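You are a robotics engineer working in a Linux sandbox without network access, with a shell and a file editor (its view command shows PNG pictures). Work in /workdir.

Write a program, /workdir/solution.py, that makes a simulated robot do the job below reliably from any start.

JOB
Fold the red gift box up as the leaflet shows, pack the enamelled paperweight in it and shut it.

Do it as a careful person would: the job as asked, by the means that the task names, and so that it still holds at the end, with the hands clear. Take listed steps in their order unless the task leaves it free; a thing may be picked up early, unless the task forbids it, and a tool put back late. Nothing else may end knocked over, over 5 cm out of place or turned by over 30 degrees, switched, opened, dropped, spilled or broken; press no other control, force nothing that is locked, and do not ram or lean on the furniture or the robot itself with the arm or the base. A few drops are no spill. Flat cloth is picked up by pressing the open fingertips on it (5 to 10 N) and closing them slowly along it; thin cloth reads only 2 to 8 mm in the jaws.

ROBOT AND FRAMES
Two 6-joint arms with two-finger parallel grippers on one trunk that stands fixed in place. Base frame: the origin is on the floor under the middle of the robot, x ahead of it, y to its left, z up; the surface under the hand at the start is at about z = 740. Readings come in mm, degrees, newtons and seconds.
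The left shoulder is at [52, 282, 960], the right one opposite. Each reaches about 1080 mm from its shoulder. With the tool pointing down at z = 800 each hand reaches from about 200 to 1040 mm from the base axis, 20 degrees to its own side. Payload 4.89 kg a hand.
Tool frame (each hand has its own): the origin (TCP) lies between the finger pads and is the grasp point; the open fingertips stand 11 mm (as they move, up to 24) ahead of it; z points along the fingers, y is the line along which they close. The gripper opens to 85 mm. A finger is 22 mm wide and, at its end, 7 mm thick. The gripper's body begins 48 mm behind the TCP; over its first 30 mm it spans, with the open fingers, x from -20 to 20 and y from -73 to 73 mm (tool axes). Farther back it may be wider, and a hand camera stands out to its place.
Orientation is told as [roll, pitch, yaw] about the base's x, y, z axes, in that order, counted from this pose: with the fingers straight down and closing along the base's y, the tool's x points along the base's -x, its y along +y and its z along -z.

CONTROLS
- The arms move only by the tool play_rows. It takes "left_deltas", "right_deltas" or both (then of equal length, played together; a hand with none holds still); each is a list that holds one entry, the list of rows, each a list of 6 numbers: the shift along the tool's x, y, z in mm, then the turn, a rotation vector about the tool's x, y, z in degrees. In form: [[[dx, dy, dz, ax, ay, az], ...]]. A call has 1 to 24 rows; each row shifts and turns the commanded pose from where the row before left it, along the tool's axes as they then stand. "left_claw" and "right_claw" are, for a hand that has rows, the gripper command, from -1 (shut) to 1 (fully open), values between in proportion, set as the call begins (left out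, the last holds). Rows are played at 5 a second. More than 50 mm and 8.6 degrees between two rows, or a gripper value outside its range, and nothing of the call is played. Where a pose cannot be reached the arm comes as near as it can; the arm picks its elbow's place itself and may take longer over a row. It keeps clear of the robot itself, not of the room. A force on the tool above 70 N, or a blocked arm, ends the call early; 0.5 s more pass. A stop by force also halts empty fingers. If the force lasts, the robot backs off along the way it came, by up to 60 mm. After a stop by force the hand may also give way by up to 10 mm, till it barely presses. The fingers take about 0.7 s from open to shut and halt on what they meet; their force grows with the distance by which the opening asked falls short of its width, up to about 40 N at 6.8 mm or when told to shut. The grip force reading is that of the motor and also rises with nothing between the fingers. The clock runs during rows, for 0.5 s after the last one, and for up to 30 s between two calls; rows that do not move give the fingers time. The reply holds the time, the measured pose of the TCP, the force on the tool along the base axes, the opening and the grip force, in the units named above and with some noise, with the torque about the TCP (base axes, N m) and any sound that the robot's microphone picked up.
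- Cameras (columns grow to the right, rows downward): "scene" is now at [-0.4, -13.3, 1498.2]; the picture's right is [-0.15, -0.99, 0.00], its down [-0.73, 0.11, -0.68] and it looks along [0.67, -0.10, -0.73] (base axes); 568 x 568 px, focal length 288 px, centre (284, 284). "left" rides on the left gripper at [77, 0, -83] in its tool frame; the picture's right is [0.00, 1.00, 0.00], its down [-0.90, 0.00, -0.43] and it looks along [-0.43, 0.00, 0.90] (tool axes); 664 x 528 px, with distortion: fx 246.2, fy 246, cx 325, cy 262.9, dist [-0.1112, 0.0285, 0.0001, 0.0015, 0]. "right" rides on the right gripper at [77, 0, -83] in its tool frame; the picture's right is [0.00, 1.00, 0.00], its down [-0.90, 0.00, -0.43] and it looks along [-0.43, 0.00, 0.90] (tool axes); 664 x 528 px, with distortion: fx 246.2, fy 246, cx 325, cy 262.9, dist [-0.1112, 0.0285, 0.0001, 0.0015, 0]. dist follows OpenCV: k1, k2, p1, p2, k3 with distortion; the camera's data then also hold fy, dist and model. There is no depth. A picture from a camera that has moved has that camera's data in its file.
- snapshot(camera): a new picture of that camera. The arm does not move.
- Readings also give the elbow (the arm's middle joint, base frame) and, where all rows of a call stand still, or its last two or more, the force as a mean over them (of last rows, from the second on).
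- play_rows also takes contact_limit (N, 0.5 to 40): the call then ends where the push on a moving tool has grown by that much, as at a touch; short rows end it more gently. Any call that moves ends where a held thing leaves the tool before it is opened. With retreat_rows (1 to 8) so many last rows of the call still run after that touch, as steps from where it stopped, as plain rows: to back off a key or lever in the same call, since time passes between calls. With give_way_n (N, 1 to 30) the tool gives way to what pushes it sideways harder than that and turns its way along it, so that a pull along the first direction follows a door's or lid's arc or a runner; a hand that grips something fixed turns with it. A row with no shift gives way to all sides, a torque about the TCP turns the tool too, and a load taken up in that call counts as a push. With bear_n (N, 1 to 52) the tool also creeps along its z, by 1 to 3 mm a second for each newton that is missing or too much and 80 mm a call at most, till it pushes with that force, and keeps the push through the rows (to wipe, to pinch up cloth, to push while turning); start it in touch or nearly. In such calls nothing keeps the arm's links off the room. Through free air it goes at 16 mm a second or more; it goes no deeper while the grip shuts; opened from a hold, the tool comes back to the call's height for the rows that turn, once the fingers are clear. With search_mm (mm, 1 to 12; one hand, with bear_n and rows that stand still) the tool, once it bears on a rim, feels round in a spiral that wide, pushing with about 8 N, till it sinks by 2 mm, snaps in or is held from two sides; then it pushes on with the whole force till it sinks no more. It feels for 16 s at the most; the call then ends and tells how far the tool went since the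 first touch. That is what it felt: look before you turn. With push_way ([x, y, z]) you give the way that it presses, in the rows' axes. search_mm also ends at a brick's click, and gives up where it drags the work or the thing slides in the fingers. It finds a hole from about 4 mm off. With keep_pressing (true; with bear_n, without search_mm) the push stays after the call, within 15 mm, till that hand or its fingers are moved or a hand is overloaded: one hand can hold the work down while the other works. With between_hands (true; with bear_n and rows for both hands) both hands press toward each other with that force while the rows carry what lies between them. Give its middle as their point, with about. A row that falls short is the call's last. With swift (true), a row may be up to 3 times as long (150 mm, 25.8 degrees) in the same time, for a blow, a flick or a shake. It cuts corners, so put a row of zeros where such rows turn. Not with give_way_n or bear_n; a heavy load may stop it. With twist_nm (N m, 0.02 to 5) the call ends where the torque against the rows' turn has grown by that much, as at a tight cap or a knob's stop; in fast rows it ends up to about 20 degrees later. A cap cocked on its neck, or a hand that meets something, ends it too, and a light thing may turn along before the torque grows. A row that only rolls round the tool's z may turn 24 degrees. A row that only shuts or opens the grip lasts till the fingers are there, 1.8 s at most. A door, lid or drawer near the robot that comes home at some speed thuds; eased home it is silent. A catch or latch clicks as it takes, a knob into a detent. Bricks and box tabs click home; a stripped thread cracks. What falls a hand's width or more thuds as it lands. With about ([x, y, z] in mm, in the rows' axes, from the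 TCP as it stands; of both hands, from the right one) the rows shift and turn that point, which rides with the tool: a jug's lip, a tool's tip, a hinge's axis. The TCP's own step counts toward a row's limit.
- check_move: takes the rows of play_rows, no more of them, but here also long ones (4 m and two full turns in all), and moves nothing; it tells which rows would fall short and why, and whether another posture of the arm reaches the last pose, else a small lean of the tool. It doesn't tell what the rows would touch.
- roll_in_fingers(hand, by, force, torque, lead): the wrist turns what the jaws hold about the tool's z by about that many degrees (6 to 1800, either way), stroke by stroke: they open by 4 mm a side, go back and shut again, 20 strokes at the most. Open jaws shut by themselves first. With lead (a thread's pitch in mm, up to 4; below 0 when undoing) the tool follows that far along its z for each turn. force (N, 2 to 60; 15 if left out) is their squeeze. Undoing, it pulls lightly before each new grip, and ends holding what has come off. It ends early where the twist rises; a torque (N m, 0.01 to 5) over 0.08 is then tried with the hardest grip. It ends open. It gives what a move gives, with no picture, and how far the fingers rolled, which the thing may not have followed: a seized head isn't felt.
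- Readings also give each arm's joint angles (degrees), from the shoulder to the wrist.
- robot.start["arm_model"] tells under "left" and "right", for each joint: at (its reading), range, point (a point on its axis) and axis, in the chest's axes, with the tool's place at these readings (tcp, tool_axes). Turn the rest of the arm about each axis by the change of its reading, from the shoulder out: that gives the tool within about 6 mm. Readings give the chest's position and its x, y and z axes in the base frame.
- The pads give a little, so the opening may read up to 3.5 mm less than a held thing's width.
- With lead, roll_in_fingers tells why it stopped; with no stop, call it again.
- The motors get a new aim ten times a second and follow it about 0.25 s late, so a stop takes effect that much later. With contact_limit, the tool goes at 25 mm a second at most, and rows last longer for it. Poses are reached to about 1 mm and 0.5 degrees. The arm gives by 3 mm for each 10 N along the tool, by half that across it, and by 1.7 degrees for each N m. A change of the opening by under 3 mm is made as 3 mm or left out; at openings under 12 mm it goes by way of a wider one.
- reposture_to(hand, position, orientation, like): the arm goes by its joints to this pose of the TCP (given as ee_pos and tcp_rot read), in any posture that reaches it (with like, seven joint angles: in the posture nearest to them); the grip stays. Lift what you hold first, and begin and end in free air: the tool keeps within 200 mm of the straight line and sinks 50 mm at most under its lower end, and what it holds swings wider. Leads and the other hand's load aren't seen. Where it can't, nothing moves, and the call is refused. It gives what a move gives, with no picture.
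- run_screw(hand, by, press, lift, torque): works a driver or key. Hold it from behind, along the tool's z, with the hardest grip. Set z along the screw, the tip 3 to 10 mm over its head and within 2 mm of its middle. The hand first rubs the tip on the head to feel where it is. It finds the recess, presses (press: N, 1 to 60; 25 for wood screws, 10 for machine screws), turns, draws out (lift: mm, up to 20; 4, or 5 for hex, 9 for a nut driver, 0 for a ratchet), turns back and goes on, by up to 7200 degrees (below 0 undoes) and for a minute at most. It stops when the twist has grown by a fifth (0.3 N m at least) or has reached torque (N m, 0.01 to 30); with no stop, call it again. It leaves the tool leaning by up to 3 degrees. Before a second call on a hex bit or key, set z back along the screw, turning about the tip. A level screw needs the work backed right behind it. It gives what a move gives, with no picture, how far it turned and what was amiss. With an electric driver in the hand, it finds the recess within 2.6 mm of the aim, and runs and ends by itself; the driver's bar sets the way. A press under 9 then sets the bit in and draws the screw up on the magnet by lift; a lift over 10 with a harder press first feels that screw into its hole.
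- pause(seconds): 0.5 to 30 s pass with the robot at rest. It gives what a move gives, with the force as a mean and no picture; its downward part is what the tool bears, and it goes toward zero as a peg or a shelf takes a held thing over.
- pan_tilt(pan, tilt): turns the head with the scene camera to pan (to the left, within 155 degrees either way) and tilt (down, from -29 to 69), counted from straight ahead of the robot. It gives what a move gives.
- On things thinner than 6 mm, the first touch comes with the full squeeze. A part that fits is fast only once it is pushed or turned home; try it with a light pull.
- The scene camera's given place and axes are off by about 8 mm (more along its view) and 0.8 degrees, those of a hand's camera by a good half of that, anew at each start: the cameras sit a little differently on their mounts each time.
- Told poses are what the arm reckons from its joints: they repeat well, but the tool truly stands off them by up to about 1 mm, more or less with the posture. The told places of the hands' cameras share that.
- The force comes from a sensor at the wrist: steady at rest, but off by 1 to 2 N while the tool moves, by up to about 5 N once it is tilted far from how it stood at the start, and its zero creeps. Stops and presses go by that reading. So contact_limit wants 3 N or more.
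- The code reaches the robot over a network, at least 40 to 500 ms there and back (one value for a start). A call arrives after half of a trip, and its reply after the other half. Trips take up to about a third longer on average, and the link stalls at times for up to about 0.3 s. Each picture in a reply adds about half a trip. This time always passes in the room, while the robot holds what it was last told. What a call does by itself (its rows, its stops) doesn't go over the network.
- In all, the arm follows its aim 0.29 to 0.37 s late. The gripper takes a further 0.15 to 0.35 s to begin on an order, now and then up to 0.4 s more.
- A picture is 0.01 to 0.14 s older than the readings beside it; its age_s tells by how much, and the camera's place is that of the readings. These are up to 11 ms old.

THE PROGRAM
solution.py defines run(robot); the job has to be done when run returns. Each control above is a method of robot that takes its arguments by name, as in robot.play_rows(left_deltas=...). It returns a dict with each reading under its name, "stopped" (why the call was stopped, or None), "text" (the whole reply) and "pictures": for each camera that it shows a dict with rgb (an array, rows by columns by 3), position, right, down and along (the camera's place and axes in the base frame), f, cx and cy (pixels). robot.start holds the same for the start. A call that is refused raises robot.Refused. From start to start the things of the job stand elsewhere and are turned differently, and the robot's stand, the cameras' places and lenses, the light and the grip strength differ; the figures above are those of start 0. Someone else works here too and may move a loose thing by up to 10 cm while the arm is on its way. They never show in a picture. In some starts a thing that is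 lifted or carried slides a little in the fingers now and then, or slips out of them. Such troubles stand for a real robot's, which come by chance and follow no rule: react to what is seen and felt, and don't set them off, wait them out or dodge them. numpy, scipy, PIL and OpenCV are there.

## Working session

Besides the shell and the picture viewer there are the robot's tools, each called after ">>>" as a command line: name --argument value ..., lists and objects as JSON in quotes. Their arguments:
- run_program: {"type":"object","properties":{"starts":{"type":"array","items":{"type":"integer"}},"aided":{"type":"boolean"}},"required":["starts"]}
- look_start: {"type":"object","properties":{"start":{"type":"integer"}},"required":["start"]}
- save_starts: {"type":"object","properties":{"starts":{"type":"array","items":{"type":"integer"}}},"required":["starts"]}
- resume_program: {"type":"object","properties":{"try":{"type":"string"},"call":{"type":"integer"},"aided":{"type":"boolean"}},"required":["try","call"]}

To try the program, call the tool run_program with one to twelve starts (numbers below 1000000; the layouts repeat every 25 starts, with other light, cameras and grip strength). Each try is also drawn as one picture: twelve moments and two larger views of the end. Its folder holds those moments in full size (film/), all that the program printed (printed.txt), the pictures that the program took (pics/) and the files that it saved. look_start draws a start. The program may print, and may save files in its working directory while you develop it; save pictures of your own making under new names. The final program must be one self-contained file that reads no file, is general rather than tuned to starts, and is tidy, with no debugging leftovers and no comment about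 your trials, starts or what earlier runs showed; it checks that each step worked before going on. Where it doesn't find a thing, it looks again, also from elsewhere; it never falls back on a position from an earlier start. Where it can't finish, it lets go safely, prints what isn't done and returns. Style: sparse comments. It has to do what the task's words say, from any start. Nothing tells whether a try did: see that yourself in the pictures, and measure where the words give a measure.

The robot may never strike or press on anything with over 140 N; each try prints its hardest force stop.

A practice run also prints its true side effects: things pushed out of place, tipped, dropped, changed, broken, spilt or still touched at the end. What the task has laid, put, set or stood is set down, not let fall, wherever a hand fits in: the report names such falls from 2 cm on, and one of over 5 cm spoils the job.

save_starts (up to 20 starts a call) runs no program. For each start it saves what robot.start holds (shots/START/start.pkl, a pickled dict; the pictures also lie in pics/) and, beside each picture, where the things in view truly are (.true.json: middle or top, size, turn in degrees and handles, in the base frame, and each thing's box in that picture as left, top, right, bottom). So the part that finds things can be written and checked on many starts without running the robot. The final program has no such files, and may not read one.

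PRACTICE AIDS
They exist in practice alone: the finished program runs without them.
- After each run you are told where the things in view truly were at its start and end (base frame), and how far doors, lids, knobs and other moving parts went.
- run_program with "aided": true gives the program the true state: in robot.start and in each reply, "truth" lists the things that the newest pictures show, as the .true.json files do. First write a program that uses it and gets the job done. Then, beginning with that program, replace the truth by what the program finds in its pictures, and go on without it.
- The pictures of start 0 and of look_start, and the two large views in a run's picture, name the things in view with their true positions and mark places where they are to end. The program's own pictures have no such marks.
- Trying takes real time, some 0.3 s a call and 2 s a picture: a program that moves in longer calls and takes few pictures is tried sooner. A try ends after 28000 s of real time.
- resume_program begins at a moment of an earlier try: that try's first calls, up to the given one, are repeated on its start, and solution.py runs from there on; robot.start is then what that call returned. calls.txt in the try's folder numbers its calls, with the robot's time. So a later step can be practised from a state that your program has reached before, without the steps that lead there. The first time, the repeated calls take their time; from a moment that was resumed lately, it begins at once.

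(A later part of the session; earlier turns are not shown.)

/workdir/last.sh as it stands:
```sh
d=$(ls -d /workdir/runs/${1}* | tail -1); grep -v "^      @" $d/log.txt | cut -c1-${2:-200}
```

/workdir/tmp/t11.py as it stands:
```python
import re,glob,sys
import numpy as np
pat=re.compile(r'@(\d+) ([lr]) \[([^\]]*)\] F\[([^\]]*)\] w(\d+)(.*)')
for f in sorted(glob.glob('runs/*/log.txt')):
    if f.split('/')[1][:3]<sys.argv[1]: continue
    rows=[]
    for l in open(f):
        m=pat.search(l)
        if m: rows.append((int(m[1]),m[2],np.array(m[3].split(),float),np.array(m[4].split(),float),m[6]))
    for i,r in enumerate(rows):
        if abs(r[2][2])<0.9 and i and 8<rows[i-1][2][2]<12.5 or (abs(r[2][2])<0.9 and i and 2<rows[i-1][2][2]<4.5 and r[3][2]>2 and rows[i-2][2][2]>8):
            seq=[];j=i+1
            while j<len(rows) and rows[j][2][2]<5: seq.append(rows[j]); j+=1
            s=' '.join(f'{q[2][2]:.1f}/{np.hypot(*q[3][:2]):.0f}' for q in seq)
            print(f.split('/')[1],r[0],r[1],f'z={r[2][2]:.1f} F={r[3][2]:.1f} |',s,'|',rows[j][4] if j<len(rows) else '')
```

```bash
cd /workdir && sed -n '/^\* flap/,/^pack/p' runs/053_start10/log.txt | cut -c1-130 | sed 's/| true.*//' | tail -12; for s in 14 13 15; do ./last.sh 053_start$s 100 | grep "^\*\|carry\|slide" | sed 's/| true.*//' | tr '\n' ';' | sed 's/  */ /g'; echo; done; python3 tmp/t11.py 053
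```

```text
      @286 r [ -2.5  12.8 156.7] F[-0.2 -1.7  2. ] w0 
      @287 l [-264.6  332.5  289.6] F[ 0.1 -0.5  0.3] w85 
      @288 r [-245.7 -406.9  290. ] F[-0.7 -0.1  0.9] w0 
   weight scene [ 781. -277.] (array([ 1.3, -4.3]), -1)
      @290 r [ 103.4 -306.8  130.1] F[-0.8  0.2  0.3] w76 
   weight right [ 781. -274.] (array([ 0.9, -0.7]), 0)
      @292 r [ 104.1 -302.1   59.4] F[-0.8 -0.4  1. ] w76 
   weight right [ 781. -274.] (array([ 0.9, -0.7]), 0)
      @294 r [ 103.3 -301.5   45.4] F[-0.9 -0.1  0.7] w76 pw[ 757. -339.  751.]
   weight right None 
* pack [644.8-664] box[685.  31.]-1 est  
pack: the paperweight is not seen where it should be
* find [0.0-54] box[764. 113.]28 est ;* side- [53.6-118] box[764. 116.]28 est s-=88 ; carry [764. 116.]28 -> [672. 70.]0 @50 r [-180.7 -188.2 149.4] F[-0.2 -0.4 0. ] w0 ;* side+ [118.5-227] box[670. 73.]1 est s+=86 ;* front ear+ [226.9-276] box[670. 72.]1 est s+=74 fe+=90 ;* front ear- [275.5-302] box[671. 73.]1 est s-=78 fe-=88 ;* back ear+ [302.5-366] box[670. 73.]1 est s+=87 be+=93 ;* back ear- [366.1-407] box[670. 73.]1 est s-=88 be-=93 ;* front wall [407.2-503] box[670. 72.]1 est fw=90 ;* back wall [503.4-552] box[673. 75.]1 est bw=44 ;* wing+ [552.2-627] box[673. 76.]1 est s+=90 w+=94 ;* wing- [626.6-681] box[675. 76.]0 est s-=90 w-=93 ;* flap [680.8-715] box[675. 75.]0 est bw=34 l=11 fl=57 ;* pack [714.6-796] box[674. 73.]1 est ;* shut [796.0-876] box[674. 67.]-1 est bw=85 l=93 ;
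* find [0.0-46] box[821. 10.]-164 est ;* side+ [45.5-100] box[822. 11.]-164 est s+=88 ; carry [822. 11.]-164 -> [728. 20.]-5 @48 l [ -31.9 -248.4 149.3] F[0. 0.1 0.2] w0 ;* side- [100.5-199] box[732. 22.]-5 est s-=87 ;* front ear+ [199.1-243] box[731. 22.]-5 est s+=75 fe+=92 ;* front ear- [242.6-266] box[731. 22.]-5 est s-=78 fe-=93 ;* back ear+ [266.5-321] box[732. 21.]-5 est s+=88 be+=93 ;* back ear- [320.8-358] box[732. 22.]-5 est s-=88 be-=92 ;* front wall [357.6-444] box[734. 23.]-5 est fw=90 ;* back wall [444.2-488] box[735. 23.]-5 est bw=43 ;* wing+ [487.9-552] box[736. 26.]-5 est s+=90 w+=98 ;* wing- [551.6-599] box[738. 25.]-7 est s-=90 w-=96 ;* flap [599.4-628] box[738. 23.]-7 est bw=40 l=2 fl=57 ;* pack [628.1-693] box[734. 23.]-6 est ;* shut [692.7-763] box[735. 21.]-7 est bw=85 l=92 ;
* find [0.0-42] box[695. 13.]-112 est ;* side+ [41.8-94] box[697. 14.]-112 est s+=88 ; carry [697. 14.]-112 -> [696. 10.]0 @49 l [-252. -109.3 149.4] F[-0.4 0.6 0.2] w0 ;* side- [93.9-182] box[700. 7.]-0 est s-=90 ;* front ear+ [181.9-222] box[700. 7.]0 est s+=74 fe+=92 ;* front ear- [221.7-244] box[700. 7.]-0 est s-=78 fe-=88 ;* back ear+ [244.3-296] box[700. 7.]0 est s+=87 be+=93 ;* back ear- [295.6-329] box[700. 8.]-0 est s-=90 be-=92 ;* front wall [328.9-414] box[703. 7.]0 est fw=90 ;* back wall [413.5-455] box[703. 10.]-0 est bw=42 ;* wing+ [455.0-516] box[702. 13.]2 est s+=90 w+=93 ;* wing- [515.5-561] box[705. 11.]-0 est s-=90 w-=94 ;* flap [561.0-588] box[705. 10.]0 est bw=39 l=3 fl=57 ;* pack [588.2-650] box[704. 8.]1 est ;* shut [649.5-714] box[704. 6.]-0 est bw=85 l=92 ;
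053_start13 168 r z=0.1 F=3.5 | 1.1/0 0.8/3 1.1/8 0.7/11 1.1/10 0.9/13 |  fw=3 wt=32 iw=15
053_start14 34 r z=0.0 F=2.6 | 1.5/1 1.0/2 1.0/9 1.1/13 1.2/13 1.2/14 |  s-=49
053_start14 73 l z=0.2 F=4.5 | 1.6/1 1.0/1 1.1/4 1.9/10 0.5/0 0.9/4 2.1/9 1.0/3 1.4/8 1.5/11 1.9/14 |  s+=48
053_start15 34 r z=0.1 F=3.2 | 1.6/1 1.1/1 0.7/2 0.9/8 0.8/14 |  s+=48
053_start15 72 r z=0.2 F=5.8 | 1.2/1 0.8/2 0.9/7 0.9/10 0.9/12 0.9/13 |  s-=49
053_start9 73 l z=-0.2 F=3.3 | 1.2/0 1.0/1 0.9/3 1.3/7 0.0/1 0.7/4 1.4/10 0.2/1 0.7/4 1.4/10 0.4/3 0.4/5 0.9/11 1.6/14 |  s+=51
```

```bash
cd /workdir && wc -l src/* && cat src/a_geom.py src/b_vision.py
```

```text
  160 src/a_geom.py
  188 src/b_vision.py
  116 src/c_scene.py
  157 src/d_arms.py
  144 src/e_plan.py
  655 src/f_job.py
 1420 total
"""Fold the red gift box, pack the paperweight in it and shut the lid."""
import re
from collections import namedtuple

import cv2
import numpy as np
from scipy.optimize import least_squares
from scipy.spatial.transform import Rotation

LEFT, RIGHT = 'left', 'right'
OTHER = {LEFT: RIGHT, RIGHT: LEFT}
SIGN = {LEFT: 1, RIGHT: -1}
TIP = 24.0      # shut fingertips ahead of the TCP
CARD = 2.7      # thickness of the card
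HOVER = 130.0   # fingertip height for looking and travelling
TABLE = 740.0
WEIGHT_HEIGHT = 22.0
BEAM = 185.0    # the robot's own frame reaches this far ahead
ASIDE = 370.0   # the hands keep this near the robot's middle, clear of any wall beside it


class Trouble(Exception):
    """A step did not go as it should."""


class OutOfReach(Trouble):
    """An arm fell short of a pose."""


def cs(degrees):
    return np.cos(np.radians(degrees)), np.sin(np.radians(degrees))


def wrap(degrees, low=-180.0):
    return (degrees - low) % 360.0 + low


def turn(vector):
    """Rotation matrix of a rotation vector in degrees."""
    return Rotation.from_rotvec(np.asarray(vector, float), degrees=True).as_matrix()


def grid_of(xs, ys):
    return np.stack(np.meshgrid(xs, ys), -1).reshape(-1, 2)


class Place:
    """A frame lying on the table."""

    def __init__(self, x, y, yaw, z):
        self.origin = np.array([x, y, z], float)
        self.yaw = yaw
        self.axes = turn([0, 0, yaw])

    def world(self, points):
        return np.asarray(points, float) @ self.axes.T + self.origin

    def local(self, points):
        return (np.asarray(points, float) - self.origin) @ self.axes

    def child(self, x, y, yaw):
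        return Place(*self.world([x, y, 0])[:2], self.yaw + yaw, self.origin[2])

    def pose(self, x, y, z, azimuth, lean_x=0, lean_y=0):
        """Fingertip position, bearing of the hand's camera and lean of the tool, in the base frame."""
        return np.r_[self.world([x, y, z]), azimuth + self.yaw, self.axes[:2, :2] @ [lean_x, lean_y]]

    def gap(self, other):
        """Roughly how far a point at the rim moves from this place to the other."""
        return np.linalg.norm(self.origin - other.origin) + 2 * abs(wrap(self.yaw - other.yaw))


def mirrored(half):
    return half + [(-x, y) for x, y in reversed(half)]


def blank_panels():
    """Parent, hinge (x, y, outward bearing) and outline of each panel; +y points to the lid."""
    panels = {
        'base': (None, None, mirrored([(91.5, -56.5), (91.5, 56.5)])),
        'front wall': ('base', (0, -56.5, -90), mirrored([(93, -101), (93, -55.2)])),
        'wall top': ('front wall', (0, -99.6, -90), mirrored([(88.5, -107.7), (88.5, -98.2)])),
        'inner wall': ('wall top', (0, -106.4, -90), mirrored(
            [(33, -147.5), (35, -151), (66, -151), (68, -147.5), (86, -147.5), (88.3, -106.4)])),
        'back wall': ('base', (0, 56.5, 90), mirrored([(91.7, 55.2), (91.7, 101)])),
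        'lid': ('back wall', (0, 99.6, 90), mirrored([(87.5, 98.2), (87.5, 203)])),
        'flap': ('lid', (0, 203, 90), mirrored([(82, 203), (70.5, 238.5)])),
    }
    for s, end in ((1, '+'), (-1, '-')):
        def outline(*points):
            return [(s * x, y) for x, y in points][::s]
        out = 90 - 90 * s
        panels['side' + end] = ('base', (s * 91.5, 0, out), outline(
            (91.5, -53.8), (134.7, -53.8), (134.7, 53.8), (91.5, 53.8)))
        panels['front ear' + end] = ('side' + end, (s * 114, -53.3, -90), outline(
            (94.7, -109.5), (123, -109.5), (133, -91), (133, -53.3), (94.7, -53.3)))
        panels['back ear' + end] = ('side' + end, (s * 114, 53.3, 90), outline(
            (94.7, 53.3), (133, 53.3), (133, 84), (124, 103), (94.7, 103)))
        panels['wing' + end] = ('lid', (s * 87, 164, out), outline(
            (87, 106), (99, 112), (109, 121), (117, 132), (122.5, 145), (122.5, 183), (87, 196.5)))
    return panels


PANELS = blank_panels()
ENDS = {'+': 1, '-': -1}
CUT_EDGES = {'flap': [(-66, 238.5), (66, 238.5)]}
for end, s in ENDS.items():
    CUT_EDGES.update({'side' + end: [(s * 134.7, -48), (s * 134.7, 48)],
                      'front ear' + end: [(s * 133, -68), (s * 133, -91), (s * 124, -108)],
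                      'back ear' + end: [(s * 133, 66), (s * 133, 84), (s * 125, 101)],
                      'wing' + end: [(s * 90, 195.4), (s * 121, 183.6)]})


def along_outline(outline, spacing):
    """Points on an outline and their outward normals."""
    points, normals = [], []
    corners = np.array(outline, float)
    for a, b in zip(corners, np.roll(corners, -1, 0)):
        length = np.linalg.norm(b - a)
        count = int(np.ceil(length / spacing))
        points += [a + (b - a) * (k + 0.5) / count for k in range(count)]
        normals += [np.array([b[1] - a[1], a[0] - b[0]]) / length] * count
    return np.array(points), np.array(normals)


def fold_frames(angles):
    """For each panel, the turn and shift that take its flat drawing to the box frame."""
    frames = {'base': (np.eye(3), np.array([0, 0, CARD / 2]))}
    for name, (parent, hinge, _) in PANELS.items():
        if parent:
            c, s = cs(hinge[2])
            bend = turn(np.array([s, -c, 0]) * angles.get(name, 0.0))
            point = np.array([hinge[0], hinge[1], 0.0])
            axes, shift = frames[parent]
            frames[name] = (axes @ bend, shift + axes @ (point - bend @ point))
    return frames


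def on_panel(frame, flat):
    return np.asarray(flat, float) @ frame[0][:, :2].T + frame[1]


class Box(Place):
    """The box's place and hinge angles; loose panels are those whose angle is not known."""

    def __init__(self, x, y, yaw, angles=(), loose=()):
        super().__init__(x, y, wrap(yaw), TABLE)
        self.angles, self.loose = dict(angles), set(loose)

    def known(self, name):
        return name is None or (name not in self.loose and self.known(PANELS[name][0]))

    def moved(self, place):
        return Box(*place.origin[:2], place.yaw, self.angles, self.loose)

    def bent(self, angles):
        return Box(*self.origin[:2], self.yaw, {**self.angles, **angles}, self.loose)


RIMS = {name: along_outline(panel[2], 6.0) for name, panel in PANELS.items()}


# ---------------------------------------------------------------- seeing

RED = 0.27      # redness that parts the card from the table
SWAYING = ('back wall', 'lid')
MOUNT_ERROR = {'scene': (10.0, 1.0), LEFT: (5.0, 0.6), RIGHT: (5.0, 0.6)}


def sample(image, pixels, outside=np.nan):
    flat = np.float32(pixels).reshape(-1, 2)
    pad = -len(flat) % 512
    grid = np.r_[flat, np.zeros((pad, 2), np.float32)].reshape(-1, 512, 2)
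    values = cv2.remap(image, grid, None, cv2.INTER_LINEAR, borderValue=(outside,) * 4)
    return values.reshape(-1, *image.shape[2:])[:len(flat)].reshape(pixels.shape[:-1] + image.shape[2:])


class View:
    """A picture with its camera; mount corrects the told place and axes."""

    def __init__(self, name, picture, mount):
        self.name, self.mount = name, mount
        self.rgb = cv2.GaussianBlur(np.float32(picture['rgb']), (0, 0), 0.6)
        self.position = np.array(picture['position'], float)
        self.axes = np.array([picture[k] for k in ('right', 'down', 'along')], float)
        self.focal = np.array([picture['f'], picture.get('fy', picture['f'])])
        self.centre = np.array([picture['cx'], picture['cy']])
        self.dist = picture.get('dist', np.zeros(5))
        red, green, blue = np.moveaxis(self.rgb, -1, 0)
        self.redness = (red - green) / (red + green + 20)
        shaded_wood = (green > 25) & (green - blue > 0.1 * (green + blue + 20))
        self.clear = np.float32((self.redness < RED) & ((green > 55) | shaded_wood))
        # 1 on card, -1 on what is plainly not card, 0 on dark things such as the grippers
        self.evidence = np.float32(self.redness > RED) - self.clear

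    def project(self, points):
        d = ((points - self.position) @ self.axes.T - self.mount[:3]) @ turn(self.mount[3:])
        depth = np.maximum(d[..., 2], 10.0)
        x, y = np.clip(d[..., 0] / depth, -3, 3), np.clip(d[..., 1] / depth, -3, 3)
        k1, k2, p1, p2, k3 = self.dist
        r = x * x + y * y
        gain = 1 + r * (k1 + r * (k2 + r * k3))
        return np.stack([x * gain + 2 * p1 * x * y + p2 * (r + 2 * x * x),
                         y * gain + 2 * p2 * x * y + p1 * (r + 2 * y * y)], -1) * self.focal + self.centre

    def from_above(self, xs, ys, height=0.0):
        """The picture as it lies in a level plane; rows follow xs and columns ys."""
        grid = np.stack(np.meshgrid(xs, ys, [TABLE + height], indexing='ij'), -1)[:, :, 0]
        return sample(self.rgb, self.project(grid), 0)


def silhouette(view, box):
    """Box-frame points on the card's rim as the view sees it, their picture normals, and how they follow the cover."""
    frames = fold_frames(box.angles)
    swayed = [fold_frames({**box.angles, hinge: box.angles.get(hinge, 0) + 1}) for hinge in SWAYING]
    eye = box.local(view.position)
    cover = np.zeros(view.redness.shape, np.uint8)
    parts = []
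    for name, (rim, out) in RIMS.items():
        axes, middles = frames[name][0], on_panel(frames[name], rim)
        ray = eye - middles.mean(0)
        facing, scale = ray @ axes[:, 2] / np.linalg.norm(ray), view.focal[0] / np.linalg.norm(ray)
        spots = middles + axes[:, 2] * np.sign(facing) * CARD / 2
        pixels = view.project(box.world(spots))
        cv2.fillPoly(cover, [np.int32(np.round(pixels))], 1)
        if name in CUT_EDGES and abs(facing) < 0.12:
            cv2.polylines(cover, [np.int32(np.round(pixels))], True, 1, int(3 * CARD * scale) + 1)
        way = view.project(box.world(spots + out[:, ::-1] * [-1, 1] @ axes[:, :2].T)) - pixels
        size = np.linalg.norm(way, axis=1, keepdims=True) + 1e-9
        across = way[:, ::-1] * [1, -1] / size
        beyond = view.project(box.world(spots + out @ axes[:, :2].T)) - pixels
        parts.append((spots, across * np.sign((across * beyond).sum(1, keepdims=True)),
                      np.stack([on_panel(other[name], rim) - middles for other in swayed], -1),
                      (size[:, 0] > 0.3 * scale) & box.known(name)))
    points, normals, sway, plain = map(np.concatenate, zip(*parts))
    probes = view.project(box.world(points))[:, None] + normals[:, None] * np.array([[2.0], [4.5]])
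    keep = plain & (sample(np.float32(cover), probes).max(1) < 0.5)
    return points[keep], normals[keep], sway[keep]


def find_edges(view, pixels, normals, span):
    """Offset of the nearest step from card to background along each normal; nan where there is none."""
    steps = np.arange(-span - 3, span + 4.1, 0.5)
    probes = pixels[:, None] + normals[:, None] * steps[:, None]
    level = sample(view.redness, probes) - RED
    clear = sample(view.clear, probes, 0)
    inner, outer = level[:, 4:-9], level[:, 5:-8]
    step = (inner > 0) & (outer <= 0) & (level[:, :-13] > 0) & (clear[:, 13:] > 0.5)
    offsets = steps[4:-9] + 0.5 * inner / np.where(step, inner - outer, 1)
    nearest = np.where(step, np.abs(offsets), np.inf).argmin(1)
    rows = np.arange(len(pixels))
    return np.where(step[rows, nearest], offsets[rows, nearest], np.nan)


def agreement(view, box):
    """How many rim points lie on an edge of the picture, and their share of those in plain view."""
    points, normals, _ = silhouette(view, box)
    pixels = view.project(box.world(points))
    hits = np.abs(find_edges(view, pixels, normals, 2.5)) < 2.5
    misses = (sample(view.clear, pixels - 3 * normals, 0) > 0.5) | (sample(view.redness, pixels + 4 * normals) > RED)
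    return hits.sum(), hits.sum() / max((hits | misses).sum(), 1)


def best_fit(view, boxes):
    return max(boxes, key=lambda box: np.prod(agreement(view, box)))


def fit_box(views, box, calibrate=False, spans=(12, 6, 3, 2)):
    """Align the box and its raised cover with the views; with calibrate, the cameras' mounts are fitted too."""
    mounts = {view.name: view.mount for view in views} if calibrate else {}
    start = np.r_[box.origin[:2], box.yaw, [box.angles.get(hinge, 0) for hinge in SWAYING], np.zeros(6 * len(mounts))]
    spread = np.concatenate([[30, 30, 10], [4 if hinge in box.angles else 1e-3 for hinge in SWAYING]]
                            + [np.repeat(MOUNT_ERROR[name], 3) for name in mounts])
    values = np.concatenate([start[:5], *mounts.values()])

    def placed(v):
        for k, mount in enumerate(mounts.values()):
            mount[:] = v[5 + 6 * k:11 + 6 * k]
        return Box(*v[:3], {**box.angles, **{h: a for h, a in zip(SWAYING, v[3:5]) if h in box.angles}}, box.loose)

    for span in spans:
        now, matches = placed(values), []
        for view in views:
            points, normals, sway = silhouette(view, now)
            pixels = view.project(now.world(points))
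            offsets = find_edges(view, pixels, normals, span)
            ok = np.isfinite(offsets)
            scale = 1 / np.hypot(1, np.minimum(points[ok, 2] / 45, 1)) / (span / 4)
            matches.append((view, (points - sway @ values[3:5])[ok], sway[ok], normals[ok],
                            (pixels * normals).sum(1)[ok] + offsets[ok], scale))

        def errors(v):
            trial = placed(v)
            gaps = np.concatenate([((view.project(trial.world(points + sway @ v[3:5])) * normals).sum(1) - aim) * scale
                                   for view, points, sway, normals, aim, scale in matches])
            return np.r_[gaps / (1 + gaps ** 2 / 2) ** 0.3, (v - start) / spread]

        values = least_squares(errors, values, x_scale=spread, max_nfev=12).x
    return placed(values)


def search_box(view, near, shift, twist):
    """The best-fitting box within a shift and a twist of near."""
    frames = fold_frames(near.angles)
    spots = np.vstack([on_panel(frames[name], 0.85 * rim[::3] + 0.15 * rim.mean(0))
                       for name, (rim, _) in RIMS.items() if near.known(name)])
    evidence = cv2.GaussianBlur(view.evidence, (0, 0), 1.5)
    reach = np.arange(-shift, shift + 1, 8.0)
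    shifts = np.pad(grid_of(reach, reach), ((0, 0), (0, 1)))
    found = []
    for turned in (near.child(0, 0, yaw) for yaw in np.arange(-twist, twist + 1, 5.0)):
        scores = sample(evidence, view.project(turned.world(spots) + shifts[:, None]), 0).mean(1)
        found.append((scores.max(), Box(*(near.origin + shifts[scores.argmax()])[:2], turned.yaw, near.angles, near.loose)))
    boxes = [box for _, box in sorted(found, key=lambda item: -item[0])]
    rivals = [box for box in boxes if abs(wrap(box.yaw - boxes[0].yaw)) > 30]
    return best_fit(view, [fit_box([view], box) for box in boxes[:1] + rivals[:1]])


def card_mask(view, box, names):
    """Where in the picture these panels would show."""
    frames, mask = fold_frames(box.angles), np.zeros(view.redness.shape, np.uint8)
    for name in names:
        cv2.fillPoly(mask, [np.int32(np.round(view.project(box.world(on_panel(frames[name], RIMS[name][0])))))], 1)
    return mask > 0


def match_cover(view, box):
    """The box with back wall and lid at whatever angles fit its silhouette best."""
    def overlap(trial):
        return view.evidence[card_mask(view, trial, PANELS)].sum()

    trials = [box.bent(dict(zip(SWAYING, pair))) for pair in grid_of(np.arange(0, 91, 10), np.arange(0, 91, 10))]
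    return best_fit(view, [fit_box([view], trial) for trial in sorted(trials, key=overlap)[-3:]])


def find_blank(view):
    """The flat blank anywhere on the table, or None."""
    xs, ys = np.arange(150, 1200, 4.0), np.arange(-650, 650, 4.0)
    top = view.from_above(xs, ys, CARD)
    red = np.uint8((top[..., 0] - top[..., 1]) / (top[..., 0] + top[..., 1] + 20) > RED)
    red = cv2.morphologyEx(red, cv2.MORPH_OPEN, np.ones((5, 5), np.uint8))
    _, _, stats, middles = cv2.connectedComponentsWithStats(red)
    for blob in 1 + np.argsort(-stats[1:, cv2.CC_STAT_AREA])[:2]:
        box = search_box(view, Box(xs[0] + 4 * middles[blob, 1], ys[0] + 4 * middles[blob, 0], 0), 88, 180)
        hits, share = agreement(view, box)
        if hits > 90 and share > 0.7:
            return box
    return None
```

```bash
cd /workdir && cat src/c_scene.py src/d_arms.py
```

```text
class Table:
    """Where the table top is and what stands on it, from a scene picture."""

    STEP = 4.0
    XS, YS = np.arange(100, 1250, STEP), np.arange(-700, 700, STEP)

    def __init__(self, view, box):
        top = view.from_above(self.XS, self.YS) + 8
        grid = np.stack(np.meshgrid(self.XS, self.YS, indexing='ij'), -1)
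        middle = box.world([0, 44, 0])[:2]
        red = np.uint8((top[..., 0] - top[..., 1]) / (top[..., 0] + top[..., 1] + 4) > RED)
        _, blobs = cv2.connectedComponents(cv2.morphologyEx(red, cv2.MORPH_CLOSE, np.ones((3, 3), np.uint8)))
        own = blobs[(np.linalg.norm(grid - middle, axis=-1) < 60) & (red > 0)]
        card = cv2.dilate(np.uint8(np.isin(blobs, own)), np.ones((5, 5), np.uint8)) > 0
        brightness = np.log(top[..., 1])
        self.inward, self.edge = self.front_edge(np.where(card, np.nan, brightness), middle)

        tint = cv2.GaussianBlur(np.log(top[..., 2]) - brightness, (0, 0), 1.0)
        depth, along = self.support(grid), (grid - middle) @ (self.inward[::-1] * [-1, 1])
        strip = ~card & (depth > 15) & (depth < 300) & (np.abs(along) < 450)
        terms = np.clip(along / 450, -1, 1)[..., None] ** np.arange(3)
        wood = strip
        for _ in range(4):
            excess = tint - terms @ np.linalg.lstsq(terms[wood], tint[wood], rcond=None)[0]
            wood = strip & (np.abs(excess) < 0.06)
        things = np.uint8((excess > 0.11) & ~card & (depth > 20))
        things = cv2.morphologyEx(things, cv2.MORPH_OPEN, np.ones((3, 3), np.uint8))
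        things = cv2.morphologyEx(things, cv2.MORPH_CLOSE, np.ones((9, 9), np.uint8))
        things[self.XS < BEAM] = 1
        self.room = self.STEP * (cv2.distanceTransform(1 - things, cv2.DIST_L2, 5)
                                 - cv2.distanceTransform(things, cv2.DIST_L2, 5))

    def pixels(self, points):
        return (points[..., 1::-1] - [self.YS[0], self.XS[0]]) / self.STEP

    def front_edge(self, brightness, middle):
        """The first long, straight step in brightness between the box and the robot."""
        depths, along = np.arange(10, 450, 2.0), np.arange(-400, 401, 8.0)
        bearings = np.arange(-60, 60.1, 0.5)
        steps = []
        for bearing in bearings:
            c, s = cs(bearing)
            lines = middle + depths[:, None, None] * [-c, -s] + along[:, None] * [-s, c]
            values = sample(brightness, self.pixels(lines))
            steps.append(np.abs(np.nan_to_num(np.clip(values[:-4] - values[4:], -0.3, 0.3)).mean(1)))
        steps = np.array(steps)
        first = (steps.max(0)[:-10] > 0.65 * steps.max()).argmax()
        near = steps[:, first:first + 10] * 0.98 ** np.arange(10)
        k, d = np.unravel_index(near.argmax(), near.shape)
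        inward = np.array(cs(bearings[k]))
        return inward, middle @ inward - depths[first + d + 2]

    def support(self, points):
        """How far points lie behind the table's front edge."""
        return points[..., :2] @ self.inward - self.edge

    def clearance(self, points):
        return sample(self.room, self.pixels(points), 0)


def find_weight(view, table, near, shift):
    """The paperweight, told by its blue top, within a shift of near; None if it is not there."""
    light = np.log(view.rgb + 12)
    blueness = np.clip(2 * light[..., 2] - light[..., 0] - light[..., 1], -0.8, 0.6)
    # The robot's joint caps are blue too, but much paler.
    blueness[cv2.blur(np.float32((blueness > 0.3) & (view.rgb[..., 1] > 80)), (5, 5)) > 0.9] = -0.8

    def best(centre, shift, step, twists):
        reach = np.arange(-shift - 90, shift + 91, step)
        grid = np.stack(np.meshgrid(reach, reach, [WEIGHT_HEIGHT], indexing='ij'), -1)[:, :, 0]
        found = []
        for twist in twists:
            place = centre.child(0, 0, twist)
            top = np.nan_to_num(sample(blueness, view.project(place.world(grid))), nan=-0.5)

            def patch(length, width, x=0, y=0):
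                mean = cv2.blur(top, (2 * round(width / step / 2) + 1, 2 * round(length / step / 2) + 1))
                return np.roll(mean, (round(x / step), round(y / step)), (0, 1))
            around = [patch(120, 8, y=d) for d in (-24, 24)] + [patch(8, 30, x=d) for d in (-68, 68)]
            scores = patch(120, 30) - (np.max(around, 0) + np.mean(around, 0)) / 2
            scores[(np.abs(grid[..., :2]).max(-1) > shift) | (table.support(place.world(grid)) < 0)] = -9
            found.append((scores.max(), place.child(*grid.reshape(-1, 3)[scores.argmax(), :2], 0)))
        return max(found, key=lambda item: item[0])

    _, rough = best(near, shift, 4.0, range(0, 180, 6))
    score, place = best(rough, 8, 1.0, range(-6, 7))
    return place if score > 0.22 else None


def read_angle(view, box, name):
    """The angle at which a panel's cut edge shows as a pale line on the card or as its rim; 0 if it does not show."""
    card = np.clip((view.redness - 0.15) / 0.25, 0, 1)
    # A wing's edge runs out from its hinge, so its direction tells more than its place.
    shifts = np.arange(-5, 5.1, 0.5) if 'wing' in name else [0]

    def plainness(angle, start, end):
        points = box.world(on_panel(fold_frames({**box.angles, name: angle})[name], np.linspace(start, end, 24)))
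        pixels = view.project(points)
        way = pixels[-1] - pixels[0]
        width = max(2.5, 3.5 * view.focal[0] / np.linalg.norm(points[12] - view.position))
        offsets = np.add.outer([0, width, -width], shifts)
        probes = pixels + offsets[..., None, None] * way[::-1] * [1, -1] / np.linalg.norm(way)
        line, *flanks = sample(view.redness, probes, 0).mean(-1)
        rim, *around = sample(card, probes, 0).mean(-1)
        return np.max(4 * np.maximum(np.min(flanks, 0) - line, 0) + (np.mean(around, 0) - rim) * ('ear' not in name))

    beside = ~card_mask(view, box, [other for other, panel in PANELS.items() if name not in (other, panel[0])])
    candidates, edge = np.arange(0, 126, 1.5), CUT_EDGES[name]
    masks = [card_mask(view, box.bent({name: angle}), [name]) for angle in candidates]
    area = max(mask.sum() for mask in masks) + 1
    scores = [sum(plainness(angle, *ends) for ends in zip(edge, edge[1:])) + view.evidence[mask & beside].sum() / area
              for angle, mask in zip(candidates, masks)]
    scores = np.convolve(scores, np.ones(3) / 3, 'same')
    return candidates[scores.argmax()] if scores.max() > 0.1 else 0.0


# ---------------------------------------------------------------- moving

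DOWN = np.diag([-1.0, 1.0, -1.0])
SHOULDER = np.array([60.0, 420.0, 960.0])


def tool_axes(pose):
    return turn([-pose[5], pose[4], 0]) @ turn([0, 0, pose[3] - 180]) @ DOWN


def pose_of(tip, camera, ahead):
    """The pose of a tool whose x and z axes are camera and ahead."""
    slant = np.linalg.norm(ahead[:2]) + 1e-9
    lean = -ahead[:2] / slant * np.degrees(np.arctan2(slant, -ahead[2]))
    x, y, _ = turn([lean[1], -lean[0], 0]) @ camera
    return np.r_[tip, np.degrees(np.arctan2(y, x)), lean]


def astride(panel, angles, x, y, off=0, tilt=0):
    """Box-frame pose of fingers that straddle a panel of the cover from above; tilt leans them toward its +x."""
    axes, shift = fold_frames(angles)[panel]
    c, s = cs(tilt)
    return pose_of(axes @ [x, y, off] + shift, axes @ [-c, s, 0], axes @ [-s, -c, 0])


def leaning(bearing, angle):
    """Camera bearing and lean of a tool whose top and camera point the same way."""
    c, s = cs(bearing)
    return bearing, angle * c, angle * s


def at_height(pose, z):
    return np.r_[pose[:2], TABLE + z, pose[3:]]


def short_tips(opening):
    """How far open fingertips stand behind shut ones."""
    return np.interp(opening, [20, 43, 60, 72, 85], [0, 1, 3.7, 7, 13])


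def posture(hand, poses):
    """Bearing of the arm's plane, and millimetres to spare before the arm is stretched out or folded up."""
    lean = np.radians(poses[..., 4:])
    size = np.linalg.norm(lean, axis=-1, keepdims=True)
    up = np.concatenate([lean * np.sinc(size / np.pi), np.cos(size)], -1)
    x, y, z = np.moveaxis(poses[..., :3] + 266 * up - SHOULDER * [1, SIGN[hand], 1], -1, 0)
    radius = np.maximum(np.hypot(x, y), 134)
    bearing = np.arctan2(y, x) + SIGN[hand] * np.arcsin(133 / radius)
    tilt = np.arctan2(up[..., 0] * np.cos(bearing) + up[..., 1] * np.sin(bearing), up[..., 2])
    ahead = np.sqrt(radius ** 2 - 133 ** 2) - 100 * np.cos(tilt)
    stretch = np.hypot(ahead, z + 100 * np.sin(tilt))
    return np.degrees(bearing), np.min([805 - stretch, stretch - 160, radius - 285], 0)


def reach(hand, poses):
    """Millimetres to spare, the wrist's roll included."""
    bearing, spare = posture(hand, poses)
    return np.minimum(spare, 3 * (np.abs(wrap(poses[..., 3] - bearing)) - 12))


def within_reach(hand, pose):
    """The pose, drawn toward the middle of the arm's range as far as need be."""
    pose = pose.copy()
    for _ in range(30):
        if posture(hand, pose)[1] < 5:
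            pose[:2] += 0.04 * ([500, 150 * SIGN[hand]] - pose[:2])
    return pose


def unwound(hand, pose):
    return np.r_[pose[:3], wrap(pose[3], posture(hand, pose)[0]), pose[4:]]


def row_between(a, b):
    before, after = tool_axes(a), tool_axes(b)
    shift = b[:3] - a[:3] - TIP * (after[:, 2] - before[:, 2])
    return np.r_[shift @ before, Rotation.from_matrix(before.T @ after).as_rotvec(degrees=True)].tolist()


class Arms:
    """Moves the hands through poses as Place.pose gives them."""

    def __init__(self, robot):
        self.robot, self.now = robot, robot.start
        self.aim = {hand: self.measured(hand) for hand in SIGN}
        self.clicks = 0

    def measured(self, hand):
        axes = Rotation.from_euler('xyz', self.now[hand + '_tcp_rot'], degrees=True).as_matrix() @ DOWN
        return unwound(hand, pose_of(self.now[hand + '_ee_pos'] + TIP * axes[:, 2], axes[:, 0], axes[:, 2]))

    def force(self, hand):
        return np.array(self.now[hand + '_force'])

    def width(self, hand):
        return self.now[hand + '_width']

    def note(self, reply):
        self.now = reply
        self.clicks += sum(line.count('click') for line in reply['text'].splitlines() if line.startswith('heard'))

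    def pause(self, seconds):
        self.note(self.robot.pause(seconds=seconds))

    def move(self, hand, *poses, step=45.0, opening=None, rest=0, carrying=False, **options):
        """Go straight from pose to pose; tells whether a contact limit ended the move."""
        path = [self.aim[hand]]
        for pose in poses:
            gap = unwound(hand, pose) - path[-1]
            count = max(np.linalg.norm(gap[:3]) / step, (abs(gap[3]) + np.linalg.norm(gap[4:])) / 8, 1)
            path += list(np.linspace(path[-1], path[-1] + gap, int(np.ceil(count)) + 1)[1:])
        path = path[1:] + path[-1:] * rest
        if opening is not None:
            options[hand + '_claw'] = opening / 42.5 - 1
        while path:
            part, path = path[:24], path[24:]
            rows = [row_between(a, b) for a, b in zip([self.aim[hand]] + part, part)]
            self.note(self.robot.play_rows(**{hand + '_deltas': [rows]}, **options))
            stopped, short = self.now['stopped'], re.search('.*out of reach.*', self.now['text'])
            self.aim[hand] = self.measured(hand) if stopped or short or 'bear_n' in options else part[-1]
            if short:
                raise OutOfReach(short.group())
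            if stopped and 'held thing' in stopped and not carrying:
                # Card that springs off an open finger is reported like a dropped thing.
                row = re.search(r'row (\d+)', stopped)
                path = part[int(row.group(1)) - 1 if row else -1:] + path
                path.insert(0, (self.aim[hand] + path[0]) / 2)
            elif stopped and 'as was asked' in stopped:
                return True
            elif stopped:
                raise Trouble(stopped)
        return False

    def settle(self, hand, *poses, **options):
        """A move that ends in free air, where the aim is tied to the measured pose again."""
        touched = self.move(hand, *poses, rest=1, **options)
        self.aim[hand] = self.measured(hand)
        return touched

    def grip(self, hand, opening):
        self.move(hand, rest=4, opening=opening)

    def rise(self, hand, height):
        if self.measured(hand)[2] < TABLE + height - 10:
            self.settle(hand, within_reach(hand, at_height(self.aim[hand], height)), step=30)

    def descend(self, hand, pose, careful_from=60):
        """Down to a pose that should be in free air, feeling the way over the last stretch."""
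        self.move(hand, at_height(pose, max(careful_from, pose[2] - TABLE)))
        if self.settle(hand, pose, step=10, contact_limit=6):
            raise Trouble(f'the {hand} hand met something on its way down')

    def bear(self, hand, force, *poses, **options):
        down = (tool_axes(self.aim[hand]).T @ [0, 0, -1]).tolist()
        self.move(hand, *poses, rest=3, bear_n=force, push_way=down, **options)
```

```bash
cd /workdir && cat src/e_plan.py
```

```text
# ---------------------------------------------------------------- planning

Station = namedtuple('Station', 'worker hold spots')
AFTER_SIDES = ['front ear+', 'front ear-', 'back ear+', 'back ear-', 'front wall',
               'back wall', 'wing+', 'wing-', 'flap', 'pack', 'shut']
RAISED = {'back wall': 45, 'lid': 0}
MIDDLE = np.array([0.0, 44.0, 0.0])
MOST_YAW = 28


def tipped(end, angle, out=0):
    """Grip on a side wall while the tray is tipped up about its back crease."""
    y, z = turn([-angle, 0, 0])[1:, 1:] @ [-51.5 - 0.7 * out, 15.5 + 0.7 * out]
    return 91.5 * end, 56.5 + y, 1.5 + z + min(angle / 20, 1), 90, 0, angle - 45


def on_wing(name, angles, angle, y):
    s = ENDS[name[-1]]
    return astride(name, {**angles, name: angle}, 111 * s, y, tilt=s * min(angle / 3, 25))


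def stations(task, yaw):
    """Ways to do a task: who works, where the other hand holds, and the worker's outermost poses."""
    kind, s = task.rstrip('+-'), ENDS.get(task[-1], 0)
    if kind == 'side':
        outward, ways = 90 - 90 * s, []
        for worker, k in SIGN.items():
            askew = k * wrap(yaw + outward - 180)
            if -92 < askew < 20:
                hold, azimuth = (-25 * s, 0, 0, *leaning(k * (0.35 * askew - 58) - yaw, 26)), outward
            elif abs(askew) > 180 - MOST_YAW:
                hold, azimuth = (-35 * s, 0, 0, *leaning(outward - 135 * k, 31)), outward + 180
            else:
                continue
            ways.append(Station(worker, hold, [(152 * s, 0, 0, azimuth), (70 * s, 0, 12, azimuth)]))
        return ways
    if abs(wrap(yaw)) > MOST_YAW:
        return []
    if kind in ('front ear', 'back ear'):
        worker, k = (RIGHT, -1) if kind == 'front ear' else (LEFT, 1)
        spots = [(142 * s, 66 * k, 7, 180), (122 * s, 98 * k, 7, 180), (65 * s, 3 * k, 7, 180)]
        return [Station(worker, (0, -125 * k, 0, *leaning(-90 * k, 28)), spots + [(118 * s, 0, 25, 180)] * (k > 0))]
    if kind == 'back wall':
        return [Station(worker, None, [(0, -20, 0, 90), (120 * end, 0, 0, 90), tipped(end, 0), tipped(end, 97)])
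                for worker in SIGN for end in (1, -1)]
    in_tray = (0, 10, 0, *leaning(-90, 35))
    if kind == 'wing':
        spots = [astride('lid', RAISED, 135 * s, y) for y in (230, 170)]
        return [Station(LEFT, in_tray, spots + [on_wing(task, RAISED, angle, 170) for angle in (35, 60, 128)])]
    return [{
        'front wall': Station(RIGHT, (0, 28, 0, *leaning(90, 28)), [(0, -165, 0, -90), (0, -33, 49, -90)]),
        'flap': Station(LEFT, in_tray, [astride('flap', RAISED, 0, 270), astride('flap', {'back wall': 32, 'flap': 103}, 0, 220)]),
        'pack': Station(RIGHT, None, [(0, 0, 6, 180), (0, -140, 6, 180)]),
        'shut': Station(LEFT, (0, -58, 40, *leaning(-90, 30)), [(0, 230, 105, 180, 0, 35), (0, 30, 30, 180, 0, 35)]),
    }[kind]]


def leeway(table, station, origins, yaw):
    """Millimetres to spare in reach, room and support for a station, with the box at each origin."""
    place, shifts = Place(0, 0, yaw, TABLE), np.pad(origins, ((0, 0), (0, 4)))
    spare = []
    for hand, spot in [(station.worker, spot) for spot in station.spots] + [(OTHER[station.worker], station.hold)]:
        if spot is not None:
            pose = place.pose(*spot)
            spare += [reach(hand, pose + shifts), reach(hand, at_height(pose, HOVER) + shifts)]
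            spare.append(table.clearance(pose + shifts) - 22)
            if spot is station.hold:
                spare.append(table.support(pose + shifts) - 42)
    return np.min(spare + [table.support(origins) - 70], 0)


def best_leeway(table, task, origins, yaw):
    return np.max([leeway(table, way, origins, yaw) for way in stations(task, yaw)]
                  + [np.full(len(origins), -500.0)], 0)


def footprint(angles):
    """Points round and within the patch of table that the box covers."""
    frames = fold_frames(angles)
    points = np.vstack([on_panel(frames[name], rim) for name, (rim, _) in RIMS.items()])[:, :2]
    rim = along_outline(cv2.convexHull(np.float32(points))[:, 0], 25.0)[0]
    return np.pad(np.vstack([rim, 0.6 * rim[::2], 0.2 * rim[::4]]), ((0, 0), (0, 1)))


def room_for(table, outline, origins, yaw):
    return table.clearance(origins[:, None] + Place(0, 0, yaw, 0).world(outline)[:, :2]).min(1)


def choose_place(table, box, urgent, later, yaws, margin):
    """The place that best suits the urgent tasks and, after them, the later ones."""
    origins, outline = grid_of(np.arange(320, 880, 8.0), np.arange(-280, 380, 10.0)), footprint(box.angles)
    found = []
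    for yaw in yaws:
        spare = [best_leeway(table, task, origins, yaw) for task in urgent + later]
        first = np.min(spare[:len(urgent)] + [room_for(table, outline, origins, yaw) - 7 + margin], 0)
        scores = (2 * np.minimum(first, margin + 8) + np.minimum(np.min(spare + [first], 0), margin + 28)
                  - 0.02 * np.linalg.norm(origins - box.origin[:2], axis=1) - 0.3 * abs(yaw))
        found.append((scores.max(), Place(*origins[scores.argmax()], yaw, TABLE)))
    return max(found, key=lambda item: item[0])[1]


def plan_carry(table, box, goal, ends, height):
    """Hand, grip and way for taking the box by a raised side: shift, turn about its middle, shift."""
    twist = wrap(goal.yaw - box.yaw)
    vias, outline = grid_of(np.arange(300, 900, 12.0), np.arange(-300, 400, 14.0)), footprint(box.angles)
    first, last = box.world(MIDDLE)[:2], goal.world(MIDDLE)[:2]
    legs = ([(first + (vias - first) * t, box.yaw) for t in np.arange(1, 7) / 6]
            + [(vias, box.yaw + t) for t in np.linspace(0, twist, int(abs(twist) / 8) + 2)[1:]]
            + [(vias + (last - vias) * t, box.yaw + twist) for t in np.arange(1, 7) / 6])
    legs = [(middles - Place(0, 0, yaw, 0).world(MIDDLE)[:2], middles, yaw) for middles, yaw in legs]
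    cost = 0.3 * (np.linalg.norm(vias - first, axis=1) + np.linalg.norm(vias - last, axis=1))
    for origins, middles, yaw in legs:
        cost += np.maximum(20 - room_for(table, outline, origins, yaw), 0) ** 2
        cost += np.maximum(55 - table.support(middles), 0) ** 2
    found = []
    for hand in SIGN:
        for end in ends:
            x = ENDS[end] * (91.5 + (height + 14) / np.tan(np.radians(box.angles['side' + end])))
            grip = (x, 0, height, 90 if twist < 0 else 270)
            total = cost.copy()
            for origins, _, yaw in legs + [(box.origin[None, :2], None, box.yaw)]:
                poses = Place(0, 0, yaw, TABLE).pose(*grip) + np.pad(origins, ((0, 0), (0, 4)))
                total += 20 * np.maximum(10 - reach(hand, poses), 0) ** 2 + np.maximum(50 - table.clearance(poses), 0) ** 2
            way = [Place(*origins[total.argmin()], yaw, TABLE) for origins, _, yaw in legs]
            found.append((total.min() - 0.01 * reach(hand, box.pose(*grip)), hand, grip, way))
    return min(found, key=lambda item: item[0])[1:]


def choose_grip(weight, goal):
    """Hand, grip on the paperweight and its way round at the goal; a far one is taken with the tool leaning back."""
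    found = []
    for lean in (0, 12, 24, 32, 40):
        for hand in SIGN:
            for azimuth in (0, 180):
                grip = (0, 0, 4 + 11 * cs(lean)[1], azimuth, -lean * cs(azimuth)[0], 0)
                for flip in (0, 180):
                    poses = np.array([unwound(hand, at_height(place.pose(*grip), z))
                                      for place in (weight, goal.child(0, 0, flip)) for z in (4, HOVER)])
                    score = (5 * min(reach(hand, poses).min(), 5) - lean - 20 * (hand == LEFT)
                             - 0.02 * (abs(poses[0, 3] - poses[2, 3]) + abs(poses[2, 3] - 180)))
                    found.append((score, hand, grip, flip))
    return max(found, key=lambda item: item[0])[1:]
```

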